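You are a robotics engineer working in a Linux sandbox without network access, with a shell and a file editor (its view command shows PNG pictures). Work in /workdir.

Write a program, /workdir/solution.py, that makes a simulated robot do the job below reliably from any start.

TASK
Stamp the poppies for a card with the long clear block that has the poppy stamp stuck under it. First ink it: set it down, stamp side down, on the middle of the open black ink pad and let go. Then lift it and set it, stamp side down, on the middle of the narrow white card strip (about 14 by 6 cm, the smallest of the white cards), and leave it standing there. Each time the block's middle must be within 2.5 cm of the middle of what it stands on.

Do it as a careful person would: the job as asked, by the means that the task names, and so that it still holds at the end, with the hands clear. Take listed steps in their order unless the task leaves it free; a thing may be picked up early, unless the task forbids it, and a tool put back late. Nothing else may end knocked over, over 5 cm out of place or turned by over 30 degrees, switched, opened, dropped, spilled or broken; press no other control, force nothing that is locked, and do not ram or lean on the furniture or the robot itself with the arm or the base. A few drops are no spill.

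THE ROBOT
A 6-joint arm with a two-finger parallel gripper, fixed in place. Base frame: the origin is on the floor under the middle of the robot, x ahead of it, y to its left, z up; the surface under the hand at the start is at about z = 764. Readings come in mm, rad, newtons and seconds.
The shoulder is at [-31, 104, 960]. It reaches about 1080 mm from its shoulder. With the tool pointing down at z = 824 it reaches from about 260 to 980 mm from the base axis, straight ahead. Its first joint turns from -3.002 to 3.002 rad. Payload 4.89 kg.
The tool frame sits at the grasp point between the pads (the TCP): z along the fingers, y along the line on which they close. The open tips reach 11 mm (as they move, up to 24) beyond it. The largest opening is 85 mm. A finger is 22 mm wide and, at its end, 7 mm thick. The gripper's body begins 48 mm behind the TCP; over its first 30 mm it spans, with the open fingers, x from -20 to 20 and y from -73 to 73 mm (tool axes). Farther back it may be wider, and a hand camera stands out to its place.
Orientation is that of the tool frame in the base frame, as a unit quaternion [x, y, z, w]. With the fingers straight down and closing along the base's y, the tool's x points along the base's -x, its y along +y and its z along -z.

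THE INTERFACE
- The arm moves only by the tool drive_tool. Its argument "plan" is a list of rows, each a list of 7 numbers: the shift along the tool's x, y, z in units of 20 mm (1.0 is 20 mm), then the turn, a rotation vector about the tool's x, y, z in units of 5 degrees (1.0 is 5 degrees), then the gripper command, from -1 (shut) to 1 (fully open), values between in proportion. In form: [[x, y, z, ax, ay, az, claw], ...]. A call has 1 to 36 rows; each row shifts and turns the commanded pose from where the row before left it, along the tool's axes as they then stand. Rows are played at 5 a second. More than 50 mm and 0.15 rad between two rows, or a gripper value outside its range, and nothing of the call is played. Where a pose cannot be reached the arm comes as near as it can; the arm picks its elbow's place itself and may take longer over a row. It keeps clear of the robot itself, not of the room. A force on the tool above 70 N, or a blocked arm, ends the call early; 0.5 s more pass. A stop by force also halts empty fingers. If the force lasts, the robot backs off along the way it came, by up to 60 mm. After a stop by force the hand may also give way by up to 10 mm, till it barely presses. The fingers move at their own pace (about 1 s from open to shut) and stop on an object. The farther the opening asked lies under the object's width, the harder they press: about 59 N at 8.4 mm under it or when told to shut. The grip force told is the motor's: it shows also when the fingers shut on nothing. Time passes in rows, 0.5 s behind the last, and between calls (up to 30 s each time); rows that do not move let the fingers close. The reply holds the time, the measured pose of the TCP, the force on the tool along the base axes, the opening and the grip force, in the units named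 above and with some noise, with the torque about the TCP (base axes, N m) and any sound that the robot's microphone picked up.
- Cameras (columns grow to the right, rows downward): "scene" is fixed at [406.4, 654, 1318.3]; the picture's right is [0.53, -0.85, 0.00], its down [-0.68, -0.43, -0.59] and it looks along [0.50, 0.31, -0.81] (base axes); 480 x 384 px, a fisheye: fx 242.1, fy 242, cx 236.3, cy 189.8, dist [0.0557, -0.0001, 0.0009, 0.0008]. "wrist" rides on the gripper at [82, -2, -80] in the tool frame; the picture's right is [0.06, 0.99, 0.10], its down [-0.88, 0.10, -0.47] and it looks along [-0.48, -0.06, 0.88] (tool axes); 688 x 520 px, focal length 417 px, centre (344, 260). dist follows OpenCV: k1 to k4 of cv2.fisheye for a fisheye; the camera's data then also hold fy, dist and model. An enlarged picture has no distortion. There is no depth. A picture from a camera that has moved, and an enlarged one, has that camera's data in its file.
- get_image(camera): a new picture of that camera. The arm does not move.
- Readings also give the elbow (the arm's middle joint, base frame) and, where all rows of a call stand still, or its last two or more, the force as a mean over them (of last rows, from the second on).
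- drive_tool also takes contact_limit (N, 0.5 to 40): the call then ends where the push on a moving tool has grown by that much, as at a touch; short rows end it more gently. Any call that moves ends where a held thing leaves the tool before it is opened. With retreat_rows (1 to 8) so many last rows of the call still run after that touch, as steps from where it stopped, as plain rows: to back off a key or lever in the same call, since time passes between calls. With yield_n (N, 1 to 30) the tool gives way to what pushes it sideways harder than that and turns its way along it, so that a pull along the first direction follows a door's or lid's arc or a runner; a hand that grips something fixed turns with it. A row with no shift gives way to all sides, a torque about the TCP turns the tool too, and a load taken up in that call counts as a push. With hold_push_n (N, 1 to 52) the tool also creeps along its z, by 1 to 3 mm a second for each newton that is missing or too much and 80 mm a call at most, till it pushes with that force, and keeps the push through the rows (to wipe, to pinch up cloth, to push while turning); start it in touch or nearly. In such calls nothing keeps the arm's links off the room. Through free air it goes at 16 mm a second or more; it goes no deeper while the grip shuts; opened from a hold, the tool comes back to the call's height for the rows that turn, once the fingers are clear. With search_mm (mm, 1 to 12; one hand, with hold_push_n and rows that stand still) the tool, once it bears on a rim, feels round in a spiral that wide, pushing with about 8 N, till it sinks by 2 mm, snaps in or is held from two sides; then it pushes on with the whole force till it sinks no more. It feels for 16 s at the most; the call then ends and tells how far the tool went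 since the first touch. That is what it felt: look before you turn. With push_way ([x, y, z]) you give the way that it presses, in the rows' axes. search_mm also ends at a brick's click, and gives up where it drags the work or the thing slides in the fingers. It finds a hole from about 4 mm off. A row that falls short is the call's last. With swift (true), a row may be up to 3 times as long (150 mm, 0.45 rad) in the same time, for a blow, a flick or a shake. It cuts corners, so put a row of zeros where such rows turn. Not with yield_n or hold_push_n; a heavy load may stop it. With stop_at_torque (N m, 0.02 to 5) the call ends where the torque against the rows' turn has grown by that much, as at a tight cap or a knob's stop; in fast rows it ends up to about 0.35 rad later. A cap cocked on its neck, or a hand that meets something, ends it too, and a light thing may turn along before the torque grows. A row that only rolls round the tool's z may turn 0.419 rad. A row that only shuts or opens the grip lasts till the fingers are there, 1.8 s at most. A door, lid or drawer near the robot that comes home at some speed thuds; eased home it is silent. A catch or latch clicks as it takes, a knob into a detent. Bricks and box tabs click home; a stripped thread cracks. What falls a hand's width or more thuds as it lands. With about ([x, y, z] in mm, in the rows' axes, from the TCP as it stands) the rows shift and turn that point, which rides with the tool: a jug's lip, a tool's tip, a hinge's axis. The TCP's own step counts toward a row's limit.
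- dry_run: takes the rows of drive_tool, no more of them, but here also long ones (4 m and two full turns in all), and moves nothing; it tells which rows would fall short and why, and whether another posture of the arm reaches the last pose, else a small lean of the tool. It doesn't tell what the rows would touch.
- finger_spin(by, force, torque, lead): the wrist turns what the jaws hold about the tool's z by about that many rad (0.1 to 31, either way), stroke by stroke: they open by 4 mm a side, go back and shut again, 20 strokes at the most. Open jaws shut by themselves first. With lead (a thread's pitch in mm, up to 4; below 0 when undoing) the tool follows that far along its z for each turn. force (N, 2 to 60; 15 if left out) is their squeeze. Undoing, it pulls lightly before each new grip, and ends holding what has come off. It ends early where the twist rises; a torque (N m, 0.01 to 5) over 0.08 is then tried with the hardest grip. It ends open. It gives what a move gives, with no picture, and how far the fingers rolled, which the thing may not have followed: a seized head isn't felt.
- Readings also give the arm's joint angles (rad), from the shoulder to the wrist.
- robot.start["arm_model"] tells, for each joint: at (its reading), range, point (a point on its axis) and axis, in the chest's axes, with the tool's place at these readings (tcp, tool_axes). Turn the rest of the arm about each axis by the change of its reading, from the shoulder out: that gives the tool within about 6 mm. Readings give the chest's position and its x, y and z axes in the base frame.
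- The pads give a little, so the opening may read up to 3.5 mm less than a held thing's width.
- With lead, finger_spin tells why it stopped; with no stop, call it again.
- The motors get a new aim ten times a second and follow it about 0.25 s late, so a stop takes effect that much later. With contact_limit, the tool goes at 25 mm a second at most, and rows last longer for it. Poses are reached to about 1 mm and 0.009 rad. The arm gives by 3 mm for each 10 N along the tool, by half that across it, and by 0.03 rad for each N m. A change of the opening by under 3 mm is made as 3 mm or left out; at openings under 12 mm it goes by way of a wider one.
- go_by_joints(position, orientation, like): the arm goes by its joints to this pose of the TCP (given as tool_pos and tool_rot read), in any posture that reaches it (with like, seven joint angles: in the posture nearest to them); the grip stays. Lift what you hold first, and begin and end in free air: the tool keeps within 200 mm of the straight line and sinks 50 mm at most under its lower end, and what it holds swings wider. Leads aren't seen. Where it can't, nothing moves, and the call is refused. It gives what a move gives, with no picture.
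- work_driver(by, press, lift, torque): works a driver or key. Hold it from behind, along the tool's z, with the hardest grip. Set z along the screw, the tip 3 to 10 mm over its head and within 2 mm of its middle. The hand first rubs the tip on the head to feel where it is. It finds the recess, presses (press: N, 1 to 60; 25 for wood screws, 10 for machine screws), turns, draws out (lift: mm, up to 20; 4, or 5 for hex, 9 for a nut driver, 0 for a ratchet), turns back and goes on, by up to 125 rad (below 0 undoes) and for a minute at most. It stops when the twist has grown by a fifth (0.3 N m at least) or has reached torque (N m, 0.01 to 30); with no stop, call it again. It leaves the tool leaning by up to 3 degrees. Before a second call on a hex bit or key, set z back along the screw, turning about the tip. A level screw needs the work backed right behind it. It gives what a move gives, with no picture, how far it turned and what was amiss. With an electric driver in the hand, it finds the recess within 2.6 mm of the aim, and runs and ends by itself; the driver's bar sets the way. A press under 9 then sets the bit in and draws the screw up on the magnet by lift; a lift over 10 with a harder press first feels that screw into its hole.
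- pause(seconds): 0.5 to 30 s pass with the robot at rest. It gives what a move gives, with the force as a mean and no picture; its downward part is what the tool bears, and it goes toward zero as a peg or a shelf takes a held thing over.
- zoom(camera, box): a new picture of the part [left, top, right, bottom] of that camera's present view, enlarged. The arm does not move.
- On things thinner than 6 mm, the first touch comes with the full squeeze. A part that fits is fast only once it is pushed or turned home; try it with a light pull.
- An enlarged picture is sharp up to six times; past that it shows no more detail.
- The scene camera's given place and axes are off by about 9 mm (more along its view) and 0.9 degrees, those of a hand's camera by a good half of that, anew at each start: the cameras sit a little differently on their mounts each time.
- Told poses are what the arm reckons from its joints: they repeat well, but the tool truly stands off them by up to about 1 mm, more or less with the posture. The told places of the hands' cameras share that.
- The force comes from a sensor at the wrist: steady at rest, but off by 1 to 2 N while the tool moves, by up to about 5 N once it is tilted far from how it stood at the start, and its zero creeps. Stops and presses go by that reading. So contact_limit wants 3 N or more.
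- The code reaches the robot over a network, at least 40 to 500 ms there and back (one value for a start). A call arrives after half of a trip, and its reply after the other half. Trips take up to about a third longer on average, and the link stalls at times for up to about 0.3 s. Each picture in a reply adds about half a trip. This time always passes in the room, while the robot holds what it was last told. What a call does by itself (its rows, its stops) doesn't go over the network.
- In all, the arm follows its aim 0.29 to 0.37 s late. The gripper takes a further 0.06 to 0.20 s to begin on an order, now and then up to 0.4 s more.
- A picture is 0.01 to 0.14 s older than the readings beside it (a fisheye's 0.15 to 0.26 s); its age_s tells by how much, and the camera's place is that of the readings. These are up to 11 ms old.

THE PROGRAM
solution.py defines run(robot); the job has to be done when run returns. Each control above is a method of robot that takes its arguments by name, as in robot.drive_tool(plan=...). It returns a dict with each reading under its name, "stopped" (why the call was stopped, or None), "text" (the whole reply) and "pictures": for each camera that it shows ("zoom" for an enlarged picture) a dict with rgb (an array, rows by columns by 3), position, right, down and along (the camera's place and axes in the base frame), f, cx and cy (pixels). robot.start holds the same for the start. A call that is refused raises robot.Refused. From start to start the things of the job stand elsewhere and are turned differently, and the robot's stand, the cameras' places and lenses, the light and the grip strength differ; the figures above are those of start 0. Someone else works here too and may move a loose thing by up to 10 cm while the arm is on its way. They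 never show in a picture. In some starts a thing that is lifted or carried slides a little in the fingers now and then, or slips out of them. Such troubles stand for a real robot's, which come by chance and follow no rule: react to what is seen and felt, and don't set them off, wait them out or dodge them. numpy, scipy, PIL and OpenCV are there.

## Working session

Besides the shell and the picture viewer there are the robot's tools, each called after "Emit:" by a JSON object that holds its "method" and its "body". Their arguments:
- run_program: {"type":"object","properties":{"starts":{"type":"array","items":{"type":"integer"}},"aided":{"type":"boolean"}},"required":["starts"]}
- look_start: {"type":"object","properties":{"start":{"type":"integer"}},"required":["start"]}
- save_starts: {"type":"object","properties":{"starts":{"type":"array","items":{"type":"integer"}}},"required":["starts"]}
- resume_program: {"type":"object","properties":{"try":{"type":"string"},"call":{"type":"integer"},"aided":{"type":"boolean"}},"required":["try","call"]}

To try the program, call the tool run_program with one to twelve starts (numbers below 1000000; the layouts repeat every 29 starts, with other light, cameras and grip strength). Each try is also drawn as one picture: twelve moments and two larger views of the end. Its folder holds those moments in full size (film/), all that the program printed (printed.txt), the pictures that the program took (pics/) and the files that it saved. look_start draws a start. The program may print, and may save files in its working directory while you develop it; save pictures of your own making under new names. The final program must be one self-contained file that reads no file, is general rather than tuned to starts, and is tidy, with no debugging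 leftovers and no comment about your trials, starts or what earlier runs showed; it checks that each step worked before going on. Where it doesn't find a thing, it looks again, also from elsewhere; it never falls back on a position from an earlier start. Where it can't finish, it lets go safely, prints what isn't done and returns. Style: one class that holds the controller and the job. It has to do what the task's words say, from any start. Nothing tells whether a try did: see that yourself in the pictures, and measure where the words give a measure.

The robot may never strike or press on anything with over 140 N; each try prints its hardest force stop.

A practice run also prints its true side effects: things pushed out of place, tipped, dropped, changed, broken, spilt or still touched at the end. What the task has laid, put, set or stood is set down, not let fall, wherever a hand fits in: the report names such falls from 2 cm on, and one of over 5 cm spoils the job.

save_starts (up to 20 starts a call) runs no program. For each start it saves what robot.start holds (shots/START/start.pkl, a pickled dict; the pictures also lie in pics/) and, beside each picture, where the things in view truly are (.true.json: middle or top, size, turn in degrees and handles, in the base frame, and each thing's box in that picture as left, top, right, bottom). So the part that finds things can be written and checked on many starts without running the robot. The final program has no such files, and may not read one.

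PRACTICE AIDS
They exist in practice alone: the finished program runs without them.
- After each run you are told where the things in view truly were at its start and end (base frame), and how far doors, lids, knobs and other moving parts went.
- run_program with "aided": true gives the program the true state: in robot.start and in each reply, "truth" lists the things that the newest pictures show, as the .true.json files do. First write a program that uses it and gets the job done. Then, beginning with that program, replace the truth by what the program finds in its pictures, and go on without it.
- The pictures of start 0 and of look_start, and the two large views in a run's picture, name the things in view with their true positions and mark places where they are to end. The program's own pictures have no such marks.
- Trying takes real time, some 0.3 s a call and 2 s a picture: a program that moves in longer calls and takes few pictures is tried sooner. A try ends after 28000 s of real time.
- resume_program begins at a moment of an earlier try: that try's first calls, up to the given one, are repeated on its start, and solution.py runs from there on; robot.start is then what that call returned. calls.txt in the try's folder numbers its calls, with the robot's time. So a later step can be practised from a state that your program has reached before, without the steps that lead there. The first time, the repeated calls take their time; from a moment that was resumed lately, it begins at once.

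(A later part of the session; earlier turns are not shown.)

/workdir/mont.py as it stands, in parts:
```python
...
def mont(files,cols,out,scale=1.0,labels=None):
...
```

View /workdir/runs/003_start0/film.png

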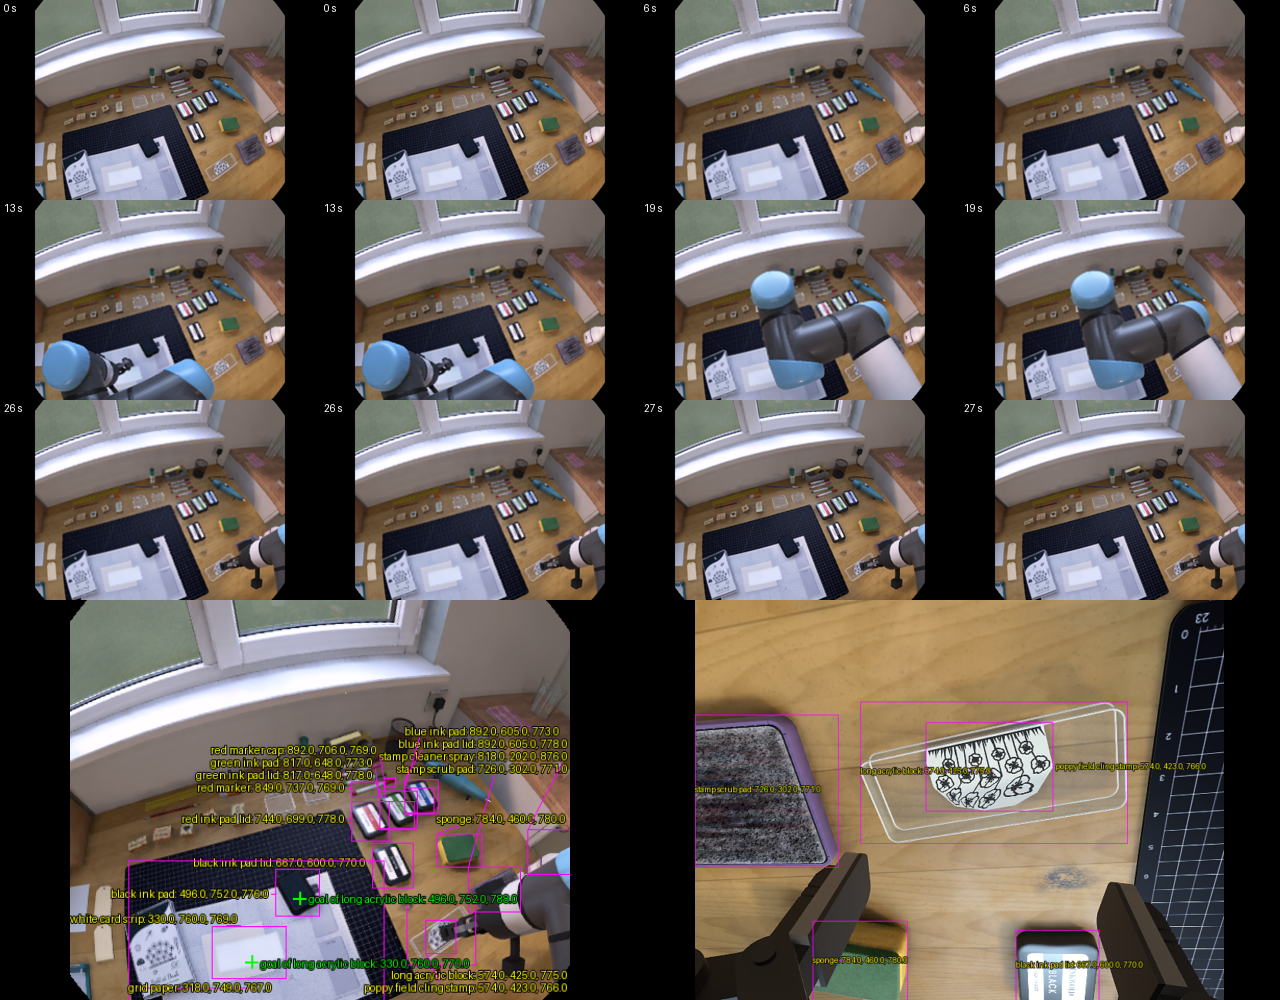

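```bash
cd /workdir; cat > aided.py <<'E'
import numpy as np, pickle, cv2
from scipy.spatial.transform import Rotation as Rot
UP=np.array([0,0,1.])
def wrap(a,period=2*np.pi): return (a+period/2)%period-period/2
def unit(a): return np.array([np.cos(a),np.sin(a),0.])
def tool_axes(heading,lean=0.):
    return (Rot.from_euler('z',heading)*Rot.from_euler('y',np.pi+lean)).as_matrix()
class J:
    def __init__(s,r):
        s.r=r; s.last=r.start; s.log=[]; s.claw=1.
        m=r.start['arm_model'];C=np.array(r.start['chest axes']).T
        P=np.array(m['point'])@C.T+r.start['chest position'];A=np.array(m['axis'])@C.T;tcp=C@m['tcp']+r.start['chest position']
        s.hub=P[0]; s.side=(P[5]-P[0])@A[1]
        s.span=sum(np.linalg.norm(np.cross(P[b]-P[a],A[1])) for a,b in((1,3),(3,4)))
        s.link=abs((P[6]-P[4])@A[5]); s.hand=(tcp-P[5])@A[6]
        print('arm',s.hub,s.side,s.span,s.link,s.hand)
        w=r.start['pictures']['wrist'];p,R=s.pose()
        s.eye=R.T@(w['position']-p); s.gaze=R.T@w['along']
        s.T={}; s.upd(r.start)
    def upd(s,a):
        for t in a.get('truth') or []:
            o=s.T.get(t['name'])
            if o and np.linalg.norm(np.array(o['centre'])-t['centre'])>3 and 'stamp' not in t['name']: print('   truth',t['name'],o['centre'],'->',t['centre'],t.get('yaw'),t.get('tilt'))
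            s.T[t['name']]=t
    def thing(s,n):
        t=s.T[n]
        if 'own_corners' in t:
            k=np.array(t['own_corners']);e=k[1]-k[0];return np.array(t['centre']),np.arctan2(e[1],e[0])
        return np.array(t['centre']),np.radians(t['yaw']+(90 if 'pad' in n else 0))
    def pose(s): return np.array(s.last['tool_pos']),Rot.from_quat(s.last['tool_rot']).as_matrix()
    def posture(s,p,R):
        W=p-s.hand*R[:,2]-s.hub; r=np.hypot(*W[:2])
        q1=np.arctan2(W[1],W[0])-np.arcsin(min(1,s.side/r)); n=unit(q1+np.pi/2)
        a=np.cross(n,R[:,2]);a/=np.linalg.norm(a)
        d=np.linalg.norm(W+s.link*a-s.side*n)
        q6=np.arctan2(np.cross(a,R[:,0])@R[:,2],a@R[:,0])
        return s.span-d,q1,q6
    def ok(s,p,h,l):
        sp,_,q6=s.posture(p,tool_axes(h,l)); return sp>15 and abs(q6)<2.85
    def move(s,p,h=None,l=None,step=40,turn=0.13,rest=2,quiet=False,**kw):
        p0,R0=s.pose(); p=np.array(p,float)
        h0=np.arctan2(R0[1,1],R0[0,1])-np.pi/2; l0=-np.arcsin(R0[:,2]@unit(h0))
        if h is None: h,l=s.h,s.l
        s.h,s.l=h,l
        _,a,b=s.posture(p0,R0); h0=a-b+wrap(h0-a+b)
        _,a,b=s.posture(p,tool_axes(h,l)); h=a-b+wrap(h-a+b)
        n=int(max(1,np.ceil(np.linalg.norm(p-p0)/step),np.ceil(np.hypot(h-h0,l-l0)/turn)))
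        rows=[];R=R0
        for i in range(1,n+1):
            Ri=tool_axes(h0+(h-h0)*i/n,l0+(l-l0)*i/n)
            rows.append([*(R.T@(p-p0)/n/20),*(np.degrees(Rot.from_matrix(R.T@Ri).as_rotvec())/5),s.claw]);R=Ri
        rows+= [[0]*6+[s.claw]]*rest
        if len(rows)>36:
            s.last=s.r.drive_tool(plan=[[float(x) for x in r] for r in rows[:30]],**kw)
            return s.move(p,h,l,step,turn,rest,**kw)
        s.last=s.r.drive_tool(plan=[[float(x) for x in r] for r in rows],**kw)
        p1,R1=s.pose()
        if not quiet or s.last['stopped'] or np.linalg.norm(p1-p)>3:
            print(' move',np.round(p),'h%.0f l%.0f'%(np.degrees(h),np.degrees(l)),'err',np.round(p1-p,1),'%.1f'%np.degrees(Rot.from_matrix(R.T@R1).magnitude()),s.last['stopped'],'F',s.last['ft_force'],'w',s.last['gripper_width'],s.last['grasp_force'],'t',s.last['t'])
    def grip(s,c):
        s.claw=c; s.last=s.r.drive_tool(plan=[[0.]*6+[c]]*3); print(' grip',c,s.last['gripper_width'],s.last['grasp_force'],s.last['tool_pos'],s.last['ft_force'])
    def pic(s,tag,box=None,cam='wrist'):
        a=s.r.get_image(camera=cam) if box is None else s.r.zoom(camera=cam,box=box)
        s.upd(a)
        w=dict(list(a['pictures'].values())[0]); w['png']=cv2.imencode('.png',w.pop('rgb'))[1]
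        s.log.append(dict(tag=tag,pic=w,truth=dict(s.T),last={k:v for k,v in s.last.items() if k not in('pictures','truth')}))
    def view(s,q,dist,tag,tilts=(0.1,0.3,0.5,0.7,0.9),turn=0):
        az=np.arctan2(q[1]-s.hub[1],q[0]-s.hub[0]); own=np.arctan2(-s.gaze[0],s.gaze[2])
        for t in tilts:
            R=tool_axes(az+turn,own-t); p=q-R@(s.eye+dist*s.gaze)
            if s.ok(p,az+turn,own-t) and p[2]>q[2]+55:
                s.move(p,az+turn,own-t,quiet=True); s.pic(tag); return True
        print('no view',tag)
    def plan(s,src,dst,nxt):
        best=None
        for l in np.radians([0,10,18,25,30,35,40,45]):
            for h in (src[1],src[1]+np.pi):
                if not all(s.ok(src[0]+UP*z,h,l) for z in(10,70)): continue
                for d in np.radians(np.arange(-180,180,5)):
                    h2=dst[1]+d; mis=abs(wrap(d,np.pi))
                    if nxt is None and mis>0.01: continue
                    if not all(s.ok(dst[0]+UP*z,h2,l) for z in(25,90)): continue
                    if nxt is not None and not any(s.ok(nxt[0]+UP*90,nxt[1]+k,l) for k in(0,np.pi)): continue
                    _,a,b=s.posture(src[0],tool_axes(h,l));_,a2,b2=s.posture(dst[0],tool_axes(h2,l))
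                    c=2*mis+l+0.1*abs(a-b-a2+b2)+0.03*abs(b)
                    if best is None or c<best[0]: best=(c,l,h,h2,mis)
        print('plan',np.round(np.degrees(best[1:])))
        return best[1:4]
    def carry(s,src,dst,nxt,base,top,tag):
        l,h,h2=s.plan(src,dst,nxt)
        low=lambda e:e*np.cos(l)+11*np.sin(l)
        at=lambda q,z:np.array([q[0],q[1],z])
        s.move(at(src[0],base+85),h,l); s.pic(tag+'_hover')
        src2=s.thing('long acrylic block'); h+=wrap(src2[1]-h,np.pi); src=src2
        s.move(at(src[0],base+low(11)+28),h,l); s.pic(tag+'_near')
        s.move(at(src[0],base+low(11)+6),contact_limit=5)
        if nxt is not None:
            s.move(at(src[0],base+low(11)-8),contact_limit=4,step=1.2); print('touch: tcp over base',s.pose()[0][2]-base,'model',low(11)); print(s.last['text'][:400])
        g=low(19.4)+3.5
        s.move(at(src[0],base+g)); s.pic(tag+'_open')
        s.grip(-1); s.pic(tag+'_shut')
        z=s.table+35+g
        s.move(at(src[0],z),step=10); s.pic(tag+'_lift')
        for off in (90,55):
            q=at(dst[0],z)+unit(h2)*off
            if s.ok(q,h2,l): s.move(q,h2,l,step=25,turn=.1); s.pic(tag+f'_off{off}')
        s.move(at(dst[0],z),h2,l,step=25,turn=.1); s.pic(tag+'_over')
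        s.move(at(dst[0],top+g+5),contact_limit=5)
        s.move(at(dst[0],top+g-8),contact_limit=4,step=1.2)
        s.grip(1); s.pic(tag+'_free')
        s.move(at(dst[0],top+85),step=15); s.pic(tag+'_after')
def run(robot):
    j=J(robot)
    try:
        for az in (15,45,75):
            a=np.radians(az)
            j.move(j.hub*[1,1,0]+600*unit(a)+UP*1120,a,0.15,quiet=True); j.pic(f'survey{az}')
        j.table=j.T['long acrylic block']['centre'][2]-11.3
        c=j.thing('white card strip')[0]
        j.view(c,260,'strip_a'); j.pic('strip_az',[129,98,559,422])
        j.view(c,260,'strip_b',(0.8,0.7,0.6)); j.pic('strip_bz',[129,98,559,422])
        j.view(c,200,'strip_c',(0.2,0,-0.2,-0.3),2.5)
        j.view(j.thing('black ink pad')[0],280,'pad')
        j.view(j.thing('long acrylic block')[0],260,'block')
        j.carry(j.thing('long acrylic block'),j.thing('black ink pad'),j.thing('white card strip'),j.table,j.table+21,'c1')
        j.carry(j.thing('long acrylic block'),j.thing('white card strip'),None,j.table+21,j.table+5.5,'c2')
        j.view(j.thing('long acrylic block')[0],260,'end')
    finally:
        pickle.dump(j.log,open('log.pkl','wb'))
E
cp aided.py solution.py
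```

```text
(no output)
```

Emit:
{"method": "run_program", "body": {"starts": [16,7], "aided": true}}

```text
start 16: the program ran to its end; ended at 397 s after 279 calls; force stops 0; side effects: grid sheet was pushed out of place; long block lies mostly off the cloth; picture: runs/004_start16/film.png
truly, at the start (base frame, mm): long acrylic block middle [730.0, 409.0, 774.0], turned -41.0 degrees; black ink pad middle [638.0, 843.0, 774.0], turned -92.0 degrees; white card strip middle [537.0, 776.0, 767.0], its own corners [[470.0, 809.0, 768.0], [562.0, 704.0, 767.0], [605.0, 742.0, 768.0], [512.0, 847.0, 768.0]], 100% lying open
truly, at the end (base frame, mm): long acrylic block middle [529.0, 736.0, 777.0], turned 135.0 degrees; black ink pad middle [650.0, 894.0, 774.0], turned -92.0 degrees; white card strip middle [553.0, 827.0, 767.0], its own corners [[484.0, 857.0, 768.0], [582.0, 757.0, 767.0], [622.0, 797.0, 768.0], [525.0, 897.0, 768.0]], 100% lying open; poppy field cling stamp middle [529.0, 737.0, 767.0], turned -45.0 degrees; grid paper middle [540.0, 818.0, 766.0], its own corners [[289.0, 875.0, 765.0], [590.0, 566.0, 765.0], [791.0, 761.0, 765.0], [489.0, 1070.0, 765.0]], 100% lying open; black cutting mat middle [572.0, 805.0, 764.0], turned -47.0 degrees; folded white card base middle [536.0, 848.0, 766.0], its own corners [[450.0, 863.0, 767.0], [547.0, 762.0, 767.0], [547.0, 762.0, 766.0], [450.0, 863.0, 766.0]], 54% lying open; dragonfly cling stamp middle [438.0, 935.0, 769.0], turned -35.0 degrees; poppy stamp case lid middle [440.0, 1009.0, 779.0], turned to -0.0 degrees (shut 0.0, open 184.0); poppy stamp case middle [437.0, 1011.0, 772.0], turned -35.0 degrees; wooden heart stamp middle [702.0, 1062.0, 774.0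], turned -59.0 degrees; wooden fern stamp middle [828.0, 958.0, 774.0], turned -54.0 degrees; black ink pad lid middle [841.0, 561.0, 769.0], turned -59.0 degrees; wooden star stamp middle [777.0, 1042.0, 774.0], turned -82.0 degrees; square acrylic block middle [893.0, 888.0, 770.0], turned -33.0 degrees; plywood gift tag middle [336.0, 1097.0, 764.0], turned 41.0 degrees
truly, parts that move: poppy stamp case lid turns from 0 (shut) to 184 (open) degrees: -0 at the start, -0 to -0 on the way, -0 at the end
 the force on the tool changed by as much as was asked; the commanded pose now lies on the row's line, as far along as the tool got F [2.0, -0.4, -2.4] w 58.9 63.0 t 67.8
 grip 1 85.1 0.0 [638.2, 842.7, 809.1] [1.5, -0.5, -3.2]
   truth long acrylic block [638.0, 843.0, 809.0] -> [639.0, 843.0, 795.0] 24.0 0
 move [638. 843. 869.] h203 l45 err [ 0.   0.  -0.9] 0.3 None F [1.4, -0.3, -3.0] w 85.1 0.1 t 72.3
plan [ 45. 204. -49.   0.]
 move [639. 843. 869.] h204 l45 err [-0.5  0.8  0.1] 0.3 None F [1.4, -0.1, -3.1] w 85.1 0.1 t 74.3
 move [639. 843. 827.] h204 l45 err [ 0.  -0.5  0.5] 0.5 None F [1.6, 0.6, -4.0] w 85.1 0.1 t 76.4
 move [639. 843. 805.] h204 l45 err [ 0.1 -0.1  0. ] 0.5 None F [1.4, -0.9, -3.0] w 85.1 0.0 t 79.1
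 move [639. 843. 809.] h204 l45 err [ 0.1  0.  -0.2] 0.2 None F [2.3, -0.3, -3.6] w 85.1 0.1 t 80.5
 grip -1 59.2 63.0 [639.0, 842.9, 808.3] [1.5, -0.2, -4.0]
 move [639. 843. 823.] h204 l45 err [0.3 0.1 0. ] 0.1 None F [1.8, -0.2, -5.1] w 59.2 63.2 t 85.5
   truth long acrylic block [639.0, 843.0, 795.0] -> [639.0, 843.0, 809.0] 24.0 0
 move [596. 708. 823.] h-49 l45 err [-0.9 34.6 -0.4] 166.2 None F [-2.7, -0.3, -2.7] w 58.9 62.4 t 156.2
   truth long acrylic block [639.0, 843.0, 809.0] -> [596.0, 743.0, 809.0] -35.0 1
 move [573. 735. 823.] h-49 l45 err [22.   7.4 -0.9] 166.4 None F [-2.3, -0.6, -2.4] w 58.9 62.8 t 157.7
 move [537. 776. 823.] h-49 l45 err [ 58.2 -34.6  -1.3] 166.7 None F [-2.3, -0.4, -1.2] w 58.9 62.5 t 159.2
 move [537. 776. 798.] h-49 l45 err [ 57.5 -35.4  23.9] 166.9 None F [-1.6, 0.0, -1.6] w 58.9 62.7 t 160.8
 move [537. 776. 785.] h-49 l45 err [ -8.  -39.2   6.3] 2.1 stopped in row 3: the force on the tool changed by as much as was asked; the commanded pose now lies on the row's line, as far along as the tool got F [3.8, -0.3, 2.8] w 58.9 63.1 t 388.2
 grip 1 85.1 0.1 [528.9, 736.8, 791.4] [4.4, 0.2, -0.9]
   truth long acrylic block [595.0, 742.0, 808.0] -> [529.0, 736.0, 777.0] 135.0 0
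   truth black ink pad [638.0, 843.0, 774.0] -> [650.0, 894.0, 774.0] -92.0 0
   truth white card strip [537.0, 776.0, 767.0] -> [553.0, 827.0, 767.0] None None
   truth grid paper [524.0, 766.0, 765.0] -> [540.0, 818.0, 766.0] None None
   truth folded white card base [521.0, 797.0, 766.0] -> [536.0, 848.0, 766.0] None None
 move [537. 776. 853.] h-49 l45 err [ 0.3 -1.6 -1.5] 1.0 None F [4.8, 0.5, -1.3] w 85.1 0.1 t 394.3
 move [500. 705. 939.] h57 l-7 err [ 28.3  54.7 -69.4] 92.9 None F [2.6, 0.5, -0.4] w 85.1 0.0 t 396.7

start 7: the program ran to its end; ended at 93 s after 67 calls; force stops 0; side effects: none; picture: runs/004_start7/film.png
truly, at the start (base frame, mm): long acrylic block middle [557.0, 406.0, 762.0], turned -35.0 degrees; black ink pad middle [336.0, 576.0, 763.0], turned 58.0 degrees; white card strip middle [322.0, 748.0, 756.0], its own corners [[251.0, 773.0, 756.0], [355.0, 680.0, 756.0], [393.0, 722.0, 756.0], [289.0, 816.0, 757.0]], 100% lying open; grid paper middle [310.0, 737.0, 754.0], its own corners [[55.0, 771.0, 754.0], [383.0, 490.0, 754.0], [565.0, 702.0, 754.0], [237.0, 983.0, 754.0]], 100% lying open; folded white card base middle [303.0, 767.0, 755.0], its own corners [[217.0, 773.0, 756.0], [322.0, 682.0, 756.0], [322.0, 682.0, 754.0], [217.0, 773.0, 754.0]], 52% lying open; black cutting mat middle [354.0, 781.0, 752.0], turned -41.0 degrees; poppy field cling stamp middle [557.0, 404.0, 753.0], turned 145.0 degrees; black ink pad lid middle [652.0, 582.0, 757.0], turned -39.0 degrees
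truly, at the end (base frame, mm): long acrylic block middle [322.0, 748.0, 767.0], turned -41.0 degrees; black ink pad middle [337.0, 577.0, 763.0], turned 58.0 degrees; white card strip middle [322.0, 748.0, 755.0], its own corners [[251.0, 773.0, 756.0], [355.0, 680.0, 756.0], [393.0, 722.0, 756.0], [289.0, 816.0, 757.0]], 100% lying open; poppy field cling stamp middle [322.0, 747.0, 757.0], turned 139.0 degrees; grid paper middle [310.0, 737.0, 754.0], its own corners [[55.0, 771.0, 754.0], [383.0, 490.0, 754.0], [565.0, 702.0, 754.0], [237.0, 983.0, 754.0]], 100% lying open; folded white card base middle [303.0, 767.0, 755.0], its own corners [[217.0, 773.0, 756.0], [322.0, 682.0, 756.0], [322.0, 682.0, 754.0], [217.0, 773.0, 754.0]], 52% lying open; black cutting mat middle [354.0, 781.0, 752.0], turned -41.0 degrees; dragonfly cling stamp middle [202.0, 842.0, 758.0], turned -30.0 degrees; poppy stamp case lid middle [197.0, 916.0, 768.0], turned to -0.0 degrees (shut 0.0, open 184.0); poppy stamp case middle [194.0, 918.0, 760.0], turned -30.0 degrees; wooden heart stamp middle [456.0, 1052.0, 762.0], turned -39.0 degrees; wooden fern stamp middle [575.0, 976.0, 762.0], turned -60.0 degrees; wooden star stamp middle [523.0, 1025.0, 762.0], turned -86.0 degrees; square acrylic block middle [652.0, 901.0, 759.0], turned -29.0 degrees; black ink pad lid middle [652.0, 582.0, 757.0], turned -39.0 degrees; plywood gift tag middle [91.0, 1054.0, 753.0], turned 52.0 degrees
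truly, parts that move: stamp cleaner spray trigger turns from 0 (shut) to 20 (open) degrees: -0 at the start, -0 to -0 on the way, -0 at the end; poppy stamp case lid turns from 0 (shut) to 184 (open) degrees: -0 at the start, -0 to -0 on the way, -0 at the end
 0.3] 0.4 None F [-0.1, -0.1, -1.6] w 59.1 26.4 t 53.9
   truth long acrylic block [382.0, 546.0, 798.0] -> [336.0, 576.0, 798.0] -32.0 0
 move [336. 576. 800.] h-32 l0 err [0.1 0.  0.1] 0.5 None F [-0.4, 0.3, -0.9] w 59.1 26.6 t 55.7
 move [336. 576. 787.] h-32 l0 err [0.2 0.2 8.4] 0.4 stopped in row 6: the force on the tool changed by as much as was asked; the commanded pose now lies on the row's line, as far along as the tool got F [-0.2, -0.5, 0.0] w 59.1 26.4 t 57.7
 grip 1 85.1 0.2 [336.2, 576.2, 795.0] [0.1, 0.0, 0.4]
   truth long acrylic block [336.0, 576.0, 798.0] -> [336.0, 576.0, 784.0] -32.0 0
 move [336. 576. 857.] h-32 l0 err [ 0.1  0.  -0.8] 0.3 None F [-0.2, 0.2, -0.4] w 85.1 0.1 t 62.2
plan [  0. -32. -42.   0.]
 move [336. 576. 857.] h-32 l0 err [0.  0.  0.4] 0.2 None F [-0.4, 0.6, -0.3] w 85.1 0.1 t 63.8
 move [336. 576. 811.] h-32 l0 err [-0.6 -0.3 -0.1] 0.6 None F [-0.1, -0.4, 0.8] w 85.1 0.0 t 65.7
 move [336. 576. 789.] h-32 l0 err [ 0.2  0.4 -0.3] 0.2 None F [0.1, -0.1, 0.4] w 85.1 0.0 t 68.1
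 move [336. 576. 795.] h-32 l0 err [0.4 0.3 0.2] 0.7 None F [-0.4, 0.3, -0.1] w 85.1 0.1 t 69.5
 grip -1 59.1 26.6 [336.3, 576.3, 794.8] [-0.4, 0.4, -0.2]
 move [336. 576. 809.] h-32 l0 err [ 0.1 -1.   0.2] 0.5 None F [-0.3, -0.1, -1.9] w 59.1 26.5 t 73.6
   truth long acrylic block [336.0, 576.0, 784.0] -> [336.0, 575.0, 798.0] -32.0 1
 move [389. 688. 809.] h-42 l0 err [-0.5  0.5  0.1] 0.5 None F [0.0, -0.8, -1.4] w 58.8 26.4 t 76.1
   truth long acrylic block [336.0, 575.0, 798.0] -> [388.0, 688.0, 793.0] -42.0 0
 move [363. 711. 809.] h-42 l0 err [-0.2  0.2  0.3] 0.4 None F [0.2, 0.3, -1.6] w 58.8 26.6 t 77.9
   truth long acrylic block [388.0, 688.0, 793.0] -> [363.0, 711.0, 793.0] -42.0 0
 move [322. 748. 809.] h-42 l0 err [ 0.4 -0.4 -0.3] 0.3 None F [0.3, 0.1, -1.8] w 58.8 26.4 t 80.0
   truth long acrylic block [363.0, 711.0, 793.0] -> [322.0, 748.0, 792.0] -42.0 0
 move [322. 748. 784.] h-42 l0 err [ 0.3  0.  -0.3] 0.3 None F [-0.2, -0.1, -0.8] w 58.8 26.6 t 82.4
 move [322. 748. 771.] h-42 l0 err [ 0.4 -0.1 11.6] 0.3 stopped in row 5: the force on the tool changed by as much as was asked; the commanded pose now lies on the row's line, as far along as the tool got F [-0.3, 0.4, 0.6] w 58.8 26.6 t 84.2
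 grip 1 85.1 0.1 [322.4, 748.1, 781.6] [0.0, 0.2, 0.7]
   truth long acrylic block [322.0, 748.0, 792.0] -> [322.0, 748.0, 767.0] -41.0 1
 move [322. 748. 841.] h-42 l0 err [-0.9 -0.3  0.6] 0.5 None F [-0.2, 0.2, -0.6] w 85.1 0.0 t 88.5
```

```bash
cd /workdir; head -c 5000 runs/004_start16/printed.txt | cut -c1-260; echo ......; head -c 3500 runs/004_start7/printed.txt | cut -c1-200; python3 -c "
import pickle,numpy as np
for e in pickle.load(open('runs/004_start16/log.pkl','rb')): print(e['tag'],np.round(e['last']['joint angles'],2))
"
```

```text
arm [ 60.    0.  959.9] 133.99933 817.0295437695182 100.02649000000004 242.09903999999992
plan [  45.  139. -157.   25.]
 move [730. 409. 848.] h139 l45 err [0.8 0.2 0.7] 0.1 None F [-3.3, -0.8, -0.1] w 85.1 0.1 t 39.2
 move [730. 409. 806.] h139 l45 err [-0.7  0.1 -0.9] 0.2 None F [-2.3, -0.2, -0.3] w 85.1 0.0 t 41.4
 move [730. 409. 784.] h139 l45 err [ 0.3 -0.7  0.1] 0.2 None F [-3.0, -0.6, 0.3] w 85.1 0.0 t 43.9
 move [730. 409. 770.] h139 l45 err [-0.2  0.8  7.5] 0.3 stopped in row 10: the force on the tool changed by as much as was asked; the commanded pose now lies on the row's line, as far along as the tool got F [-3.4, 0.4, 0.2] w 85.1 0.0 t 46.7
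touch: tcp over base 15.099999999999909 model 15.556349186104045
t: 46.7
tool_pos: [729.8, 409.8, 777.8]
tool_rot: [0.866, -0.321, 0.359, 0.133]
ft_force: [-3.4, 0.4, 0.2]
wrist_torque: [-0.07, -0.36, 0.19]
gripper_width: 85.1
grasp_force: 0.0
joint angles: [0.588, 0.995, 0.0, 1.332, 2.59, 2.32, -1.948]
elbow: [352.8, 204.0, 1192.1]
joints allow a turn about the tool's z of: [4.887, -1.047]
chest position: [-0.0, -0.0, 959.9]
chest axes: [[1.0, 0.0, 0.0], [0.0,
 move [730. 409. 788.] h139 l45 err [ 0.  -0.8 -0.1] 0.1 None F [-3.5, -0.1, -1.1] w 85.1 0.0 t 48.1
 grip -1 58.9 63.2 [729.9, 408.3, 787.7] [-3.3, 0.3, -1.0]
 move [730. 409. 823.] h139 l45 err [ 0.   0.1 -0.1] 0.2 None F [-2.9, -1.0, -1.9] w 58.9 62.4 t 53.5
   truth long acrylic block [730.0, 408.0, 774.0] -> [730.0, 409.0, 809.0] -41.0 0
 move [555. 808. 823.] h203 l45 err [-2.  -0.8 -1.7] 0.6 None F [1.4, -0.3, -5.4] w 58.9 62.9 t 58.9
   truth long acrylic block [730.0, 409.0, 809.0] -> [553.0, 807.0, 807.0] 23.0 1
 move [587. 822. 823.] h203 l45 err [-0.2 -0.1  0.1] 0.2 None F [1.8, -0.2, -5.9] w 58.9 63.3 t 61.0
   truth long acrylic block [553.0, 807.0, 807.0] -> [587.0, 822.0, 809.0] 23.0 0
 move [638. 843. 823.] h203 l45 err [0.2 0.2 0.2] 0.4 None F [1.4, -0.4, -5.6] w 58.9 62.7 t 63.3
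   truth long acrylic block [587.0, 822.0, 809.0] -> [638.0, 843.0, 809.0] 23.0 0
 move [638. 843. 814.] h203 l45 err [ 0.3  0.1 -0.3] 0.3 None F [1.3, 0.0, -5.0] w 58.9 62.8 t 65.4
 move [638. 843. 801.] h203 l45 err [ 0.2 -0.3  8.4] 0.4 stopped in row 8: the force on the tool changed by as much as was asked; the commanded pose now lies on the row's line, as far along as the tool got F [2.0, -0.4, -2.4] w 58.9 63.0 t 67.8
 grip 1 85.1 0.0 [638.2, 842.7, 809.1] [1.5, -0.5, -3.2]
   truth long acrylic block [638.0, 843.0, 809.0] -> [639.0, 843.0, 795.0] 24.0 0
 move [638. 843. 869.] h203 l45 err [ 0.   0.  -0.9] 0.3 None F [1.4, -0.3, -3.0] w 85.1 0.1 t 72.3
plan [ 45. 204. -49.   0.]
 move [639. 843. 869.] h204 l45 err [-0.5  0.8  0.1] 0.3 None F [1.4, -0.1, -3.1] w 85.1 0.1 t 74.3
 move [639. 843. 827.] h204 l45 err [ 0.  -0.5  0.5] 0.5 None F [1.6, 0.6, -4.0] w 85.1 0.1 t 76.4
 move [639. 843. 805.] h204 l45 err [ 0.1 -0.1  0. ] 0.5 None F [1.4, -0.9, -3.0] w 85.1 0.0 t 79.1
 move [639. 843. 809.] h204 l45 err [ 0.1  0.  -0.2] 0.2 None F [2.3, -0.3, -3.6] w 85.1 0.1 t 80.5
 grip -1 59.2 63.0 [639.0, 842.9, 808.3] [1.5, -0.2, -4.0]
 move [639. 843. 823.] h204 l45 err [0.3 0.1 0. ] 0.1 None F [1.8, -0.2, -5.1] w 59.2 63.2 t 85.5
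   truth long acrylic block [639.0, 843.0, 795.0] -> [639.0, 843.0, 809.0] 24.0 0
 move [596. 708. 823.] h-49 l45 err [-0.9 34.6 -0.4] 166.2 None F [-2.7, -0.3, -2.7] w 58.9 62.4 t 156.2
   truth long acrylic block [639.0, 843.0, 809.0] -> [596.0, 743.0, 809.0] -35.0 1
 move [573. 735. 823.] h-49 l45 err [22.   7.4 -0.9] 166.4 None F [-2.3, -0.6, -2.4] w 58.9 62.8 t 157.7
 move [537. 776. 823.] h-49 l45 err [ 58.2 -34.6  -1.3] 166.7 None F [-2.3, -0.4, -1.2] w 58.9 62.5 t 159.2
 move [537. 776. 798.] h-49 l45 err [ 57.5 -35.4  23.9] 166.9 None F [-1.6, 0.0, -1.6] w 58.9 62.7 t 160.8
 move [537. 776. 785.] h-49 l45 err [ -8.  -39.2   6.3] 2.1 stopped in row 3: the force on the tool changed by as much as was asked; the commanded pose now lies on the row's line, as far along as the tool got F [3.8, -0.3, 2.8] w 58.9 63.1 t 388.2
 grip 1 85.1 0.1 [528.9, 736.8, 791.4] [4.4, 0.2, -0.9]
   truth long acrylic block [595.0, 742.0, 808.0] -> [529.0, 736.0, 777.0] 135.0 0
   truth black ink pad [638.0, 843.0, 774.0] -> [650.0, 894.0, 774.0] -92.0 0
   truth white card strip [537.0, 776.0, 767.0] -> [553.0, 827.0, 767.0] None None
   truth grid paper [524.0, 766.0, 765.0] -> [540.0, 818.0, 766.0] None None
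   truth folded white card base [521.0, 797.0, 766.0] -> [536.0, 848.0, 766.0] None None
 move [537. 776. 853.] h-49 l45 err [ 0.3 -1.6 -1.5] 1.0 None F [4.8, 0.5, -1.3] w 85.1 0.1 t 394.3
 move [500. 705. 939.] h57 l-7 err [ 28.3  54.7 -69.4] 92.9 None F [2.6, 0.5, -0.4] w 85.1 0.0 t 396.7
......
arm [6.010e+01 1.000e-01 9.599e+02] 134.01699 817.0581092830796 99.96089 242.04692
plan [  0. -35. -32.   0.]
 move [557. 406. 836.] h-35 l0 err [0.3 0.3 0.5] 0.4 None F [-0.1, 0.2, 0.7] w 85.1 0.2 t 34.2
 move [557. 406. 790.] h-35 l0 err [ 0.2 -0.3  0.2] 0.2 None F [0.2, 0.1, 0.2] w 85.1 0.0 t 36.1
 move [557. 406. 768.] h-35 l0 err [-0.2 -0.4 -0.5] 0.2 None F [-0.4, 0.0, 0.5] w 85.1 0.1 t 38.4
 move [557. 406. 754.] h-35 l0 err [ 0.2 -0.1  7.9] 0.3 stopped in row 9: the force on the tool changed by as much as was asked; the commanded pose now lies on the row's line, as far along as the tool
touch: tcp over base 10.899999999999977 model 11.0
t: 40.9
tool_pos: [557.2, 405.9, 761.6]
tool_rot: [0.302, 0.953, 0.002, 0.0]
ft_force: [-0.2, 0.0, 1.4]
wrist_torque: [-0.05, -0.02, -0.01]
gripper_width: 85.1
grasp_force: 0.2
joint angles: [0.473, 0.668, 0.0, 1.737, 2.409, 1.569, 1.086]
elbow: [291.0, 126.0, 1293.9]
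joints allow a turn about the tool's z of: [1.92, -4.014]
chest position: [0.1, 0.1, 959.9]
chest axes: [[1.0, 0.0, 0.0], [0.0, 1.0
 move [557. 406. 774.] h-35 l0 err [-0.2 -0.3 -0.4] 0.4 None F [-0.2, -0.2, 0.0] w 85.1 0.0 t 42.4
 grip -1 59.1 26.3 [556.9, 405.9, 773.4] [-0.2, -0.2, 0.0]
 move [557. 406. 809.] h-35 l0 err [ 0.4  0.1 -0.2] 0.4 None F [0.0, 0.1, -2.4] w 59.1 26.2 t 46.9
   truth long acrylic block [557.0, 406.0, 763.0] -> [557.0, 406.0, 798.0] -35.0 1
 move [412. 528. 809.] h-32 l0 err [-0.   0.3  0.8] 0.4 None F [0.0, -0.3, -1.7] w 59.1 26.9 t 50.0
   truth long acrylic block [557.0, 406.0, 798.0] -> [412.0, 529.0, 798.0] -32.0 0
 move [383. 547. 809.] h-32 l0 err [-0.1 -0.3 -0.1] 0.4 None F [0.7, -0.1, -1.8] w 59.1 26.2 t 51.8
   truth long acrylic block [412.0, 529.0, 798.0] -> [382.0, 546.0, 798.0] -31.0 0
 move [336. 576. 809.] h-32 l0 err [-0.2  0.4  0.3] 0.4 None F [-0.1, -0.1, -1.6] w 59.1 26.4 t 53.9
   truth long acrylic block [382.0, 546.0, 798.0] -> [336.0, 576.0, 798.0] -32.0 0
 move [336. 576. 800.] h-32 l0 err [0.1 0.  0.1] 0.5 None F [-0.4, 0.3, -0.9] w 59.1 26.6 t 55.7
 move [336. 576. 787.] h-32 l0 err [0.2 0.2 8.4] 0.4 stopped in row 6: the force on the tool changed by as much as was asked; the commanded pose now lies on the row's line, as far along as the tool go
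 grip 1 85.1 0.2 [336.2, 576.2, 795.0] [0.1, 0.0, 0.4]
   truth long acrylic block [336.0, 576.0, 798.0] -> [336.0, 576.0, 784.0] -32.0 0
 move [336. 576. 857.] h-32 l0 err [ 0.1  0.  -0.8] 0.3 None F [-0.2, 0.2, -0.4] w 85.1 0.1 t 62.2
plan [  0. -32. -42.   0.]
 move [336. 576. 857.] h-32 l0 err [0.  0.  0.4] 0.2 None F [-0.4, 0.6, -0.3] w 85.1 0.1 t 63.8
 move [336. 576. 811.] h-32 l0 err [-0.6 -0.3 -0.1] 0.6 None F [-0.1, -0.4, 0.8] w 85.1 0.0 t 65.7
 move [336. 576. 789.] h-32 l0 err [ 0.2  0.4 -0.3] 0.2 None F [0.1, -0.1, 0.4] w 85.1 0.0 t 68.1
 move [336. 576. 795.] h-32 l0 err [0.4 0.3 0.2] 0.7 None F [-0.4, 0.3, -0.1] w 85.1 0.1 t 69.5
 grip -1 59.1 26.6 [336.3, 576.3, 794.8] [-0.4, 0.4, -0.2]
 move [336. 576. 809.] h-32 l0 err [ 0.1 -1.   0.2] 0.5 None F [-0.3, -0.1, -1.9] w 59.1 26.5 t 73.6
   truth long acrylic block [336.0, 576.0, 784.0] -> [336.0, 575.0, 798.0] -32.0 1
 move [389. 688. 809.] h-42 l0 err [-0.5  0.5  0.1] 0.5 None F [0.0, -0.8, -1.4] w 58.8 26.4 t 76.1
   truth long acrylic block [336.0, 575.0, 798.0] -> [388.0, 688.0, 793.0] -42.0 0
 move [363. 711. 809.] h-42 l0 err [-0.2  0.2  0.3] 0.4 None F [0.2, 0.3, -1.6] w 58.8 26.6 t 77.9
survey15 [ 0.05  0.31  0.    1.24  1.4   1.6  -0.21]
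survey45 [ 0.57  0.31  0.    1.23  1.4   1.6  -0.21]
survey75 [ 1.09  0.31  0.    1.23  1.4   1.6  -0.21]
strip_a [ 0.87  0.94  0.    0.78  1.83  1.56 -0.15]
strip_az [ 0.87  0.94  0.    0.78  1.83  1.56 -0.15]
strip_b [ 0.84  0.71  0.    1.37  2.5   1.5  -0.16]
strip_bz [ 0.84  0.71  0.    1.37  2.5   1.5  -0.16]
strip_c [ 0.9   1.03  0.    0.74  1.93  1.66 -2.62]
pad [ 0.82  1.03  0.    0.64  2.    1.53 -0.13]
block [ 0.39  0.78  0.    0.96  1.67  1.58 -0.17]
c1_hover [ 0.59  0.89  0.    1.33  2.47  2.32 -1.94]
c1_near [ 0.59  0.95  0.    1.33  2.54  2.32 -1.94]
c1_open [ 0.59  0.98  0.    1.33  2.57  2.32 -1.94]
c1_shut [ 0.59  0.98  0.    1.33  2.57  2.32 -1.94]
c1_lift [ 0.59  0.92  0.    1.33  2.51  2.32 -1.94]
c1_off90 [ 0.98  1.16  0.    0.95  2.81  1.97 -2.72]
c1_off55 [ 0.96  1.23  0.    0.79  2.73  1.95 -2.73]
c1_over [ 0.92  1.4   0.    0.44  2.55  1.92 -2.75]
c1_free [ 0.92  1.42  0.    0.44  2.57  1.92 -2.76]
c1_after [ 0.92  1.34  0.    0.44  2.49  1.93 -2.76]
c2_hover [ 0.92  1.34  0.    0.45  2.52  1.92 -2.77]
c2_near [ 0.92  1.39  0.    0.45  2.55  1.91 -2.77]
c2_open [ 0.92  1.42  0.    0.44  2.57  1.92 -2.77]
c2_shut [ 0.92  1.42  0.    0.44  2.58  1.92 -2.77]
c2_lift [ 0.92  1.4   0.    0.44  2.56  1.92 -2.77]
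c2_off90 [ 0.99  1.52  0.    0.02  1.53  2.36 -1.53]
c2_off55 [ 0.99  1.52  0.    0.03  1.54  2.36 -1.53]
c2_over [ 0.99  1.52  0.    0.02  1.52  2.36 -1.52]
c2_free [0.65 1.13 0.   0.89 1.91 0.81 1.43]
c2_after [0.67 1.15 0.   0.71 1.81 0.77 1.51]
end [0.72 1.36 0.   0.1  1.21 1.   1.12]
```

```bash
cd /workdir; cat > data.py <<'E'
import pickle,cv2,numpy as np,glob
def load(d):
    L=pickle.load(open(d+'/log.pkl','rb'))
    for e in L: e['pic']['rgb']=cv2.imdecode(e['pic'].pop('png'),1)
    return L
def bgr(e): return e['pic']['rgb'][:,:,::-1].copy()
def thing(e,n):
    n={'block':'long acrylic block','pad':'black ink pad','strip':'white card strip'}[n]
    t=e['truth'][n]
    if 'own_corners' in t:
        k=np.array(t['own_corners']);v=k[1]-k[0]+k[2]-k[3];return np.array(t['centre']),np.arctan2(v[1],v[0])
    return np.array(t['centre']),np.radians(t['yaw']+(90 if 'pad' in n else 0))
E
python3 -c "
from data import *;from mont import mont
L=load('runs/004_start7')[:20]
mont([bgr(e) for e in L],5,'view/a.png',0.55,labels=[e['tag'] for e in L])
"
```

```text
(no output)
```

View /workdir/view/a.png

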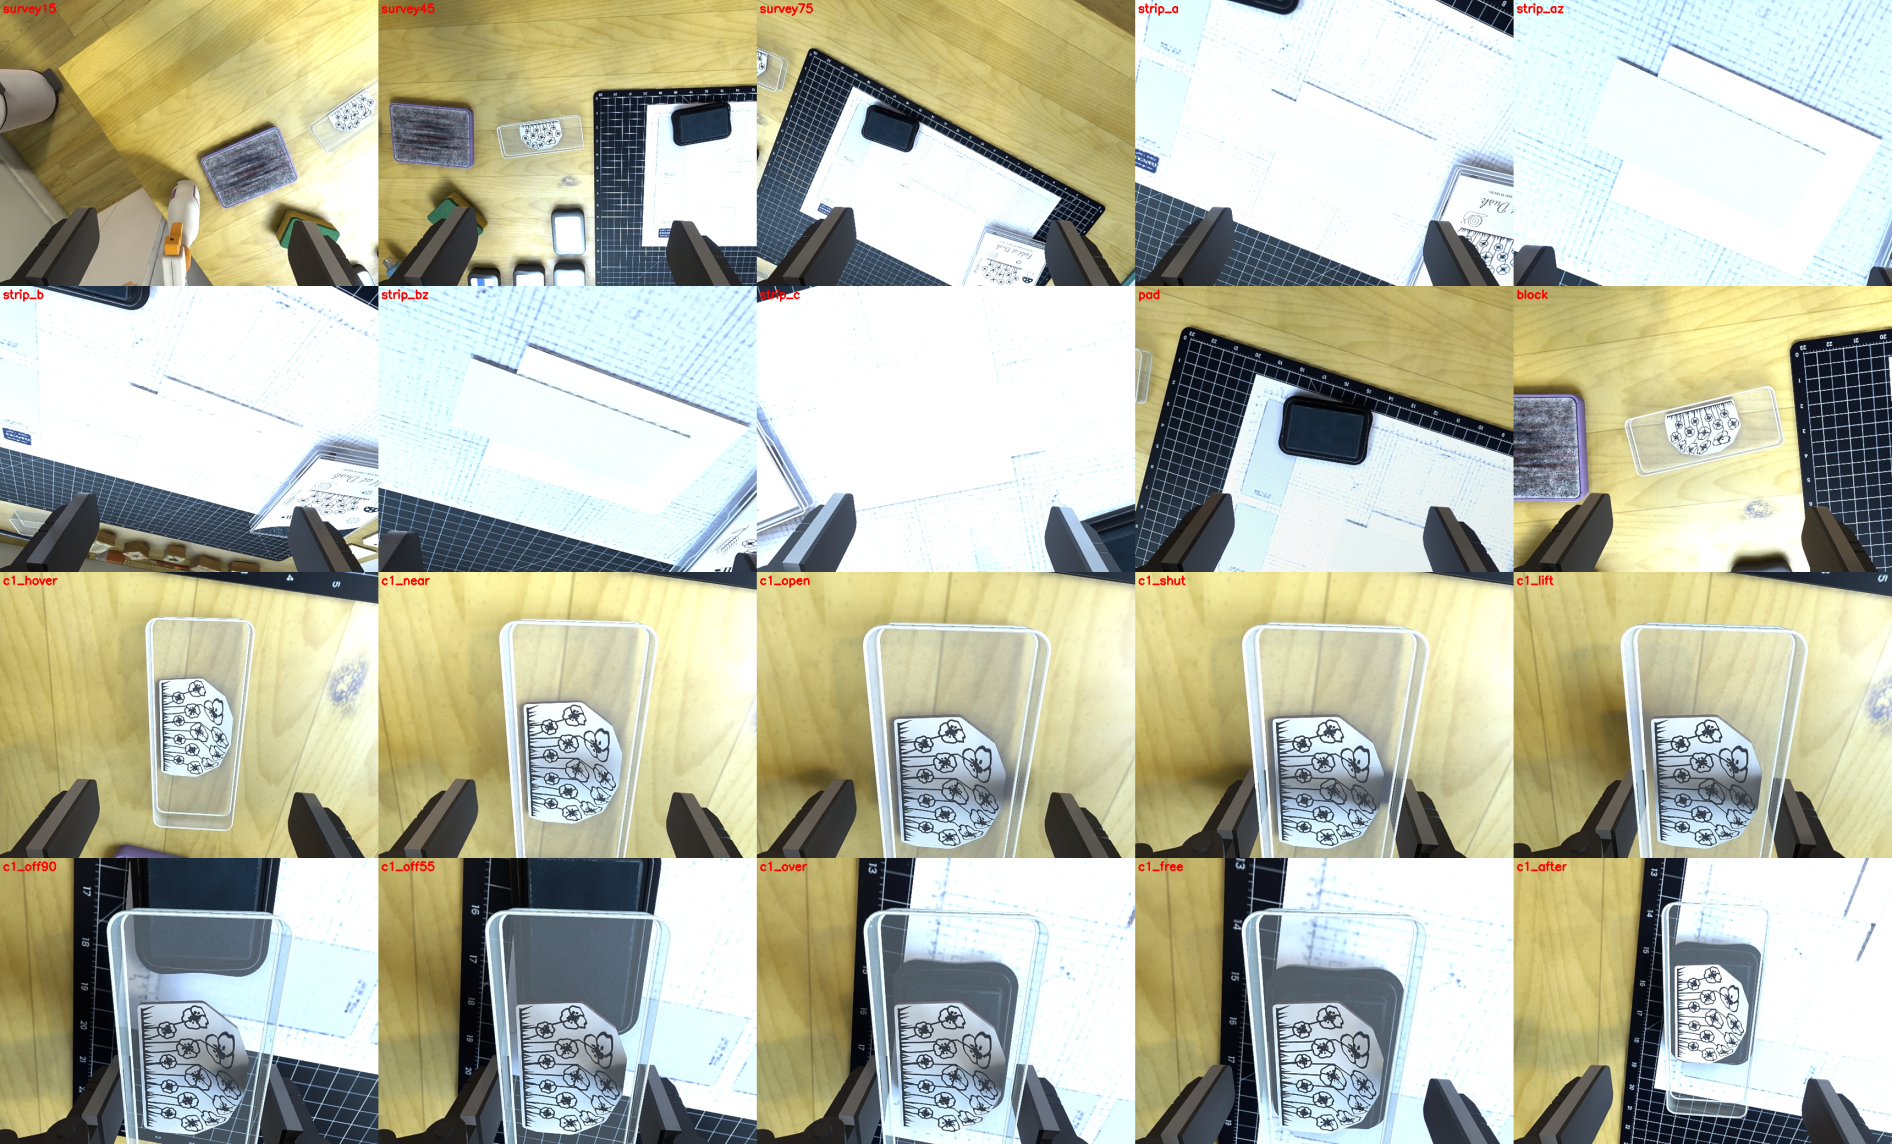

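```bash
cd /workdir; python3 - <<'E'
s=open('aided.py').read()
a=s.index("        n=int(max(1,np.ceil(np.linalg.norm(p-p0)/step)"); b=s.index("        p1,R1=s.pose()\n        if not quiet")
s=s[:a]+'''        way=np.linspace([*p0,h0,l0],[*p,h,l],41)
        for w in way[1:-1]:
            while (lack:=12-s.posture(w[:3],tool_axes(*w[3:]))[0])>0:
                w[:2]-=(lack+0.5)*(w[:2]-s.hub[:2])/np.linalg.norm(w[:2]-s.hub[:2])
        d=np.diff(way,axis=0); c=np.r_[0,np.cumsum(np.maximum(np.linalg.norm(d[:,:3],axis=1)/step,np.linalg.norm(d[:,3:],axis=1)/turn)+1e-9)]
        rows=[];R=R0;q=p0
        for u in np.linspace(0,c[-1],int(np.ceil(c[-1]))+1)[1:]:
            w=np.array([np.interp(u,c,k) for k in way.T]);Ri=tool_axes(*w[3:])
            rows.append([*(R.T@(w[:3]-q)/20),*(np.degrees(Rot.from_matrix(R.T@Ri).as_rotvec())/5),s.claw]);R=Ri;q=w[:3]
        rows+= [[0]*6+[s.claw]]*rest
        for i in range(0,len(rows),36):
            s.last=s.r.drive_tool(plan=[[float(x) for x in r] for r in rows[i:i+36]],**kw)
            if s.last['stopped']: break
        if not kw and (s.last['stopped'] or np.linalg.norm(s.pose()[0]-p)>6):
            print('TROUBLE',s.last['text']); raise Trouble()
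'''+s[b:]
s=s.replace("class J:","class Trouble(Exception): pass\n_out=[]\ndef print(*a): _out.append(' '.join(map(str,a)))\nclass J:")
s=s.replace("[0,10,18,25,30,35,40,45]","[0,10,18,25,30,35,40]")
s=s.replace("""        j.view(c,260,'strip_a'); j.pic('strip_az',[129,98,559,422])
        j.view(c,260,'strip_b',(0.8,0.7,0.6)); j.pic('strip_bz',[129,98,559,422])
        j.view(c,200,'strip_c',(0.2,0,-0.2,-0.3),2.5)
""","""        j.view(c,300,'strip_a',(0.3,0.5,0.7)); j.pic('strip_az',[115,87,573,433])
        j.view(c,300,'strip_b',(0.85,0.7,0.6)); j.pic('strip_bz',[115,87,573,433])
""")
s=s.replace("600*unit(a)+UP*1120,a,0.15","620*unit(a)+UP*1120,a,np.arctan2(-j.gaze[0],j.gaze[2])-0.45").replace("(15,45,75)","(20,45,70)")
s=s.replace("; s.pic(tag+'_open')","").replace("; s.pic(tag+'_shut')","").replace("for off in (90,55):","for off in (70,):").replace("; print(s.last['text'][:400])","")
s=s.replace("            if s.ok(q,h2,l): s.move(q,h2,l,step=25,turn=.1); s.pic(tag+f'_off{off}')","            if s.ok(q,h2,l): s.move(q,h2,l,step=25,turn=.1); s.pic(tag+f'_off{off}')\n        dst=s.thing('black ink pad' if nxt else 'white card strip')")
s=s.replace("    finally:\n","""    except Trouble:
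        j.pic('trouble'); j.move(j.pose()[0]+UP*70); j.grip(1); j.pic('trouble_up')
    finally:
        open('out.txt','w').write('\\n'.join(_out))
""")
open('aided.py','w').write(s)
E
cp aided.py solution.py
```

```text
(no output)
```

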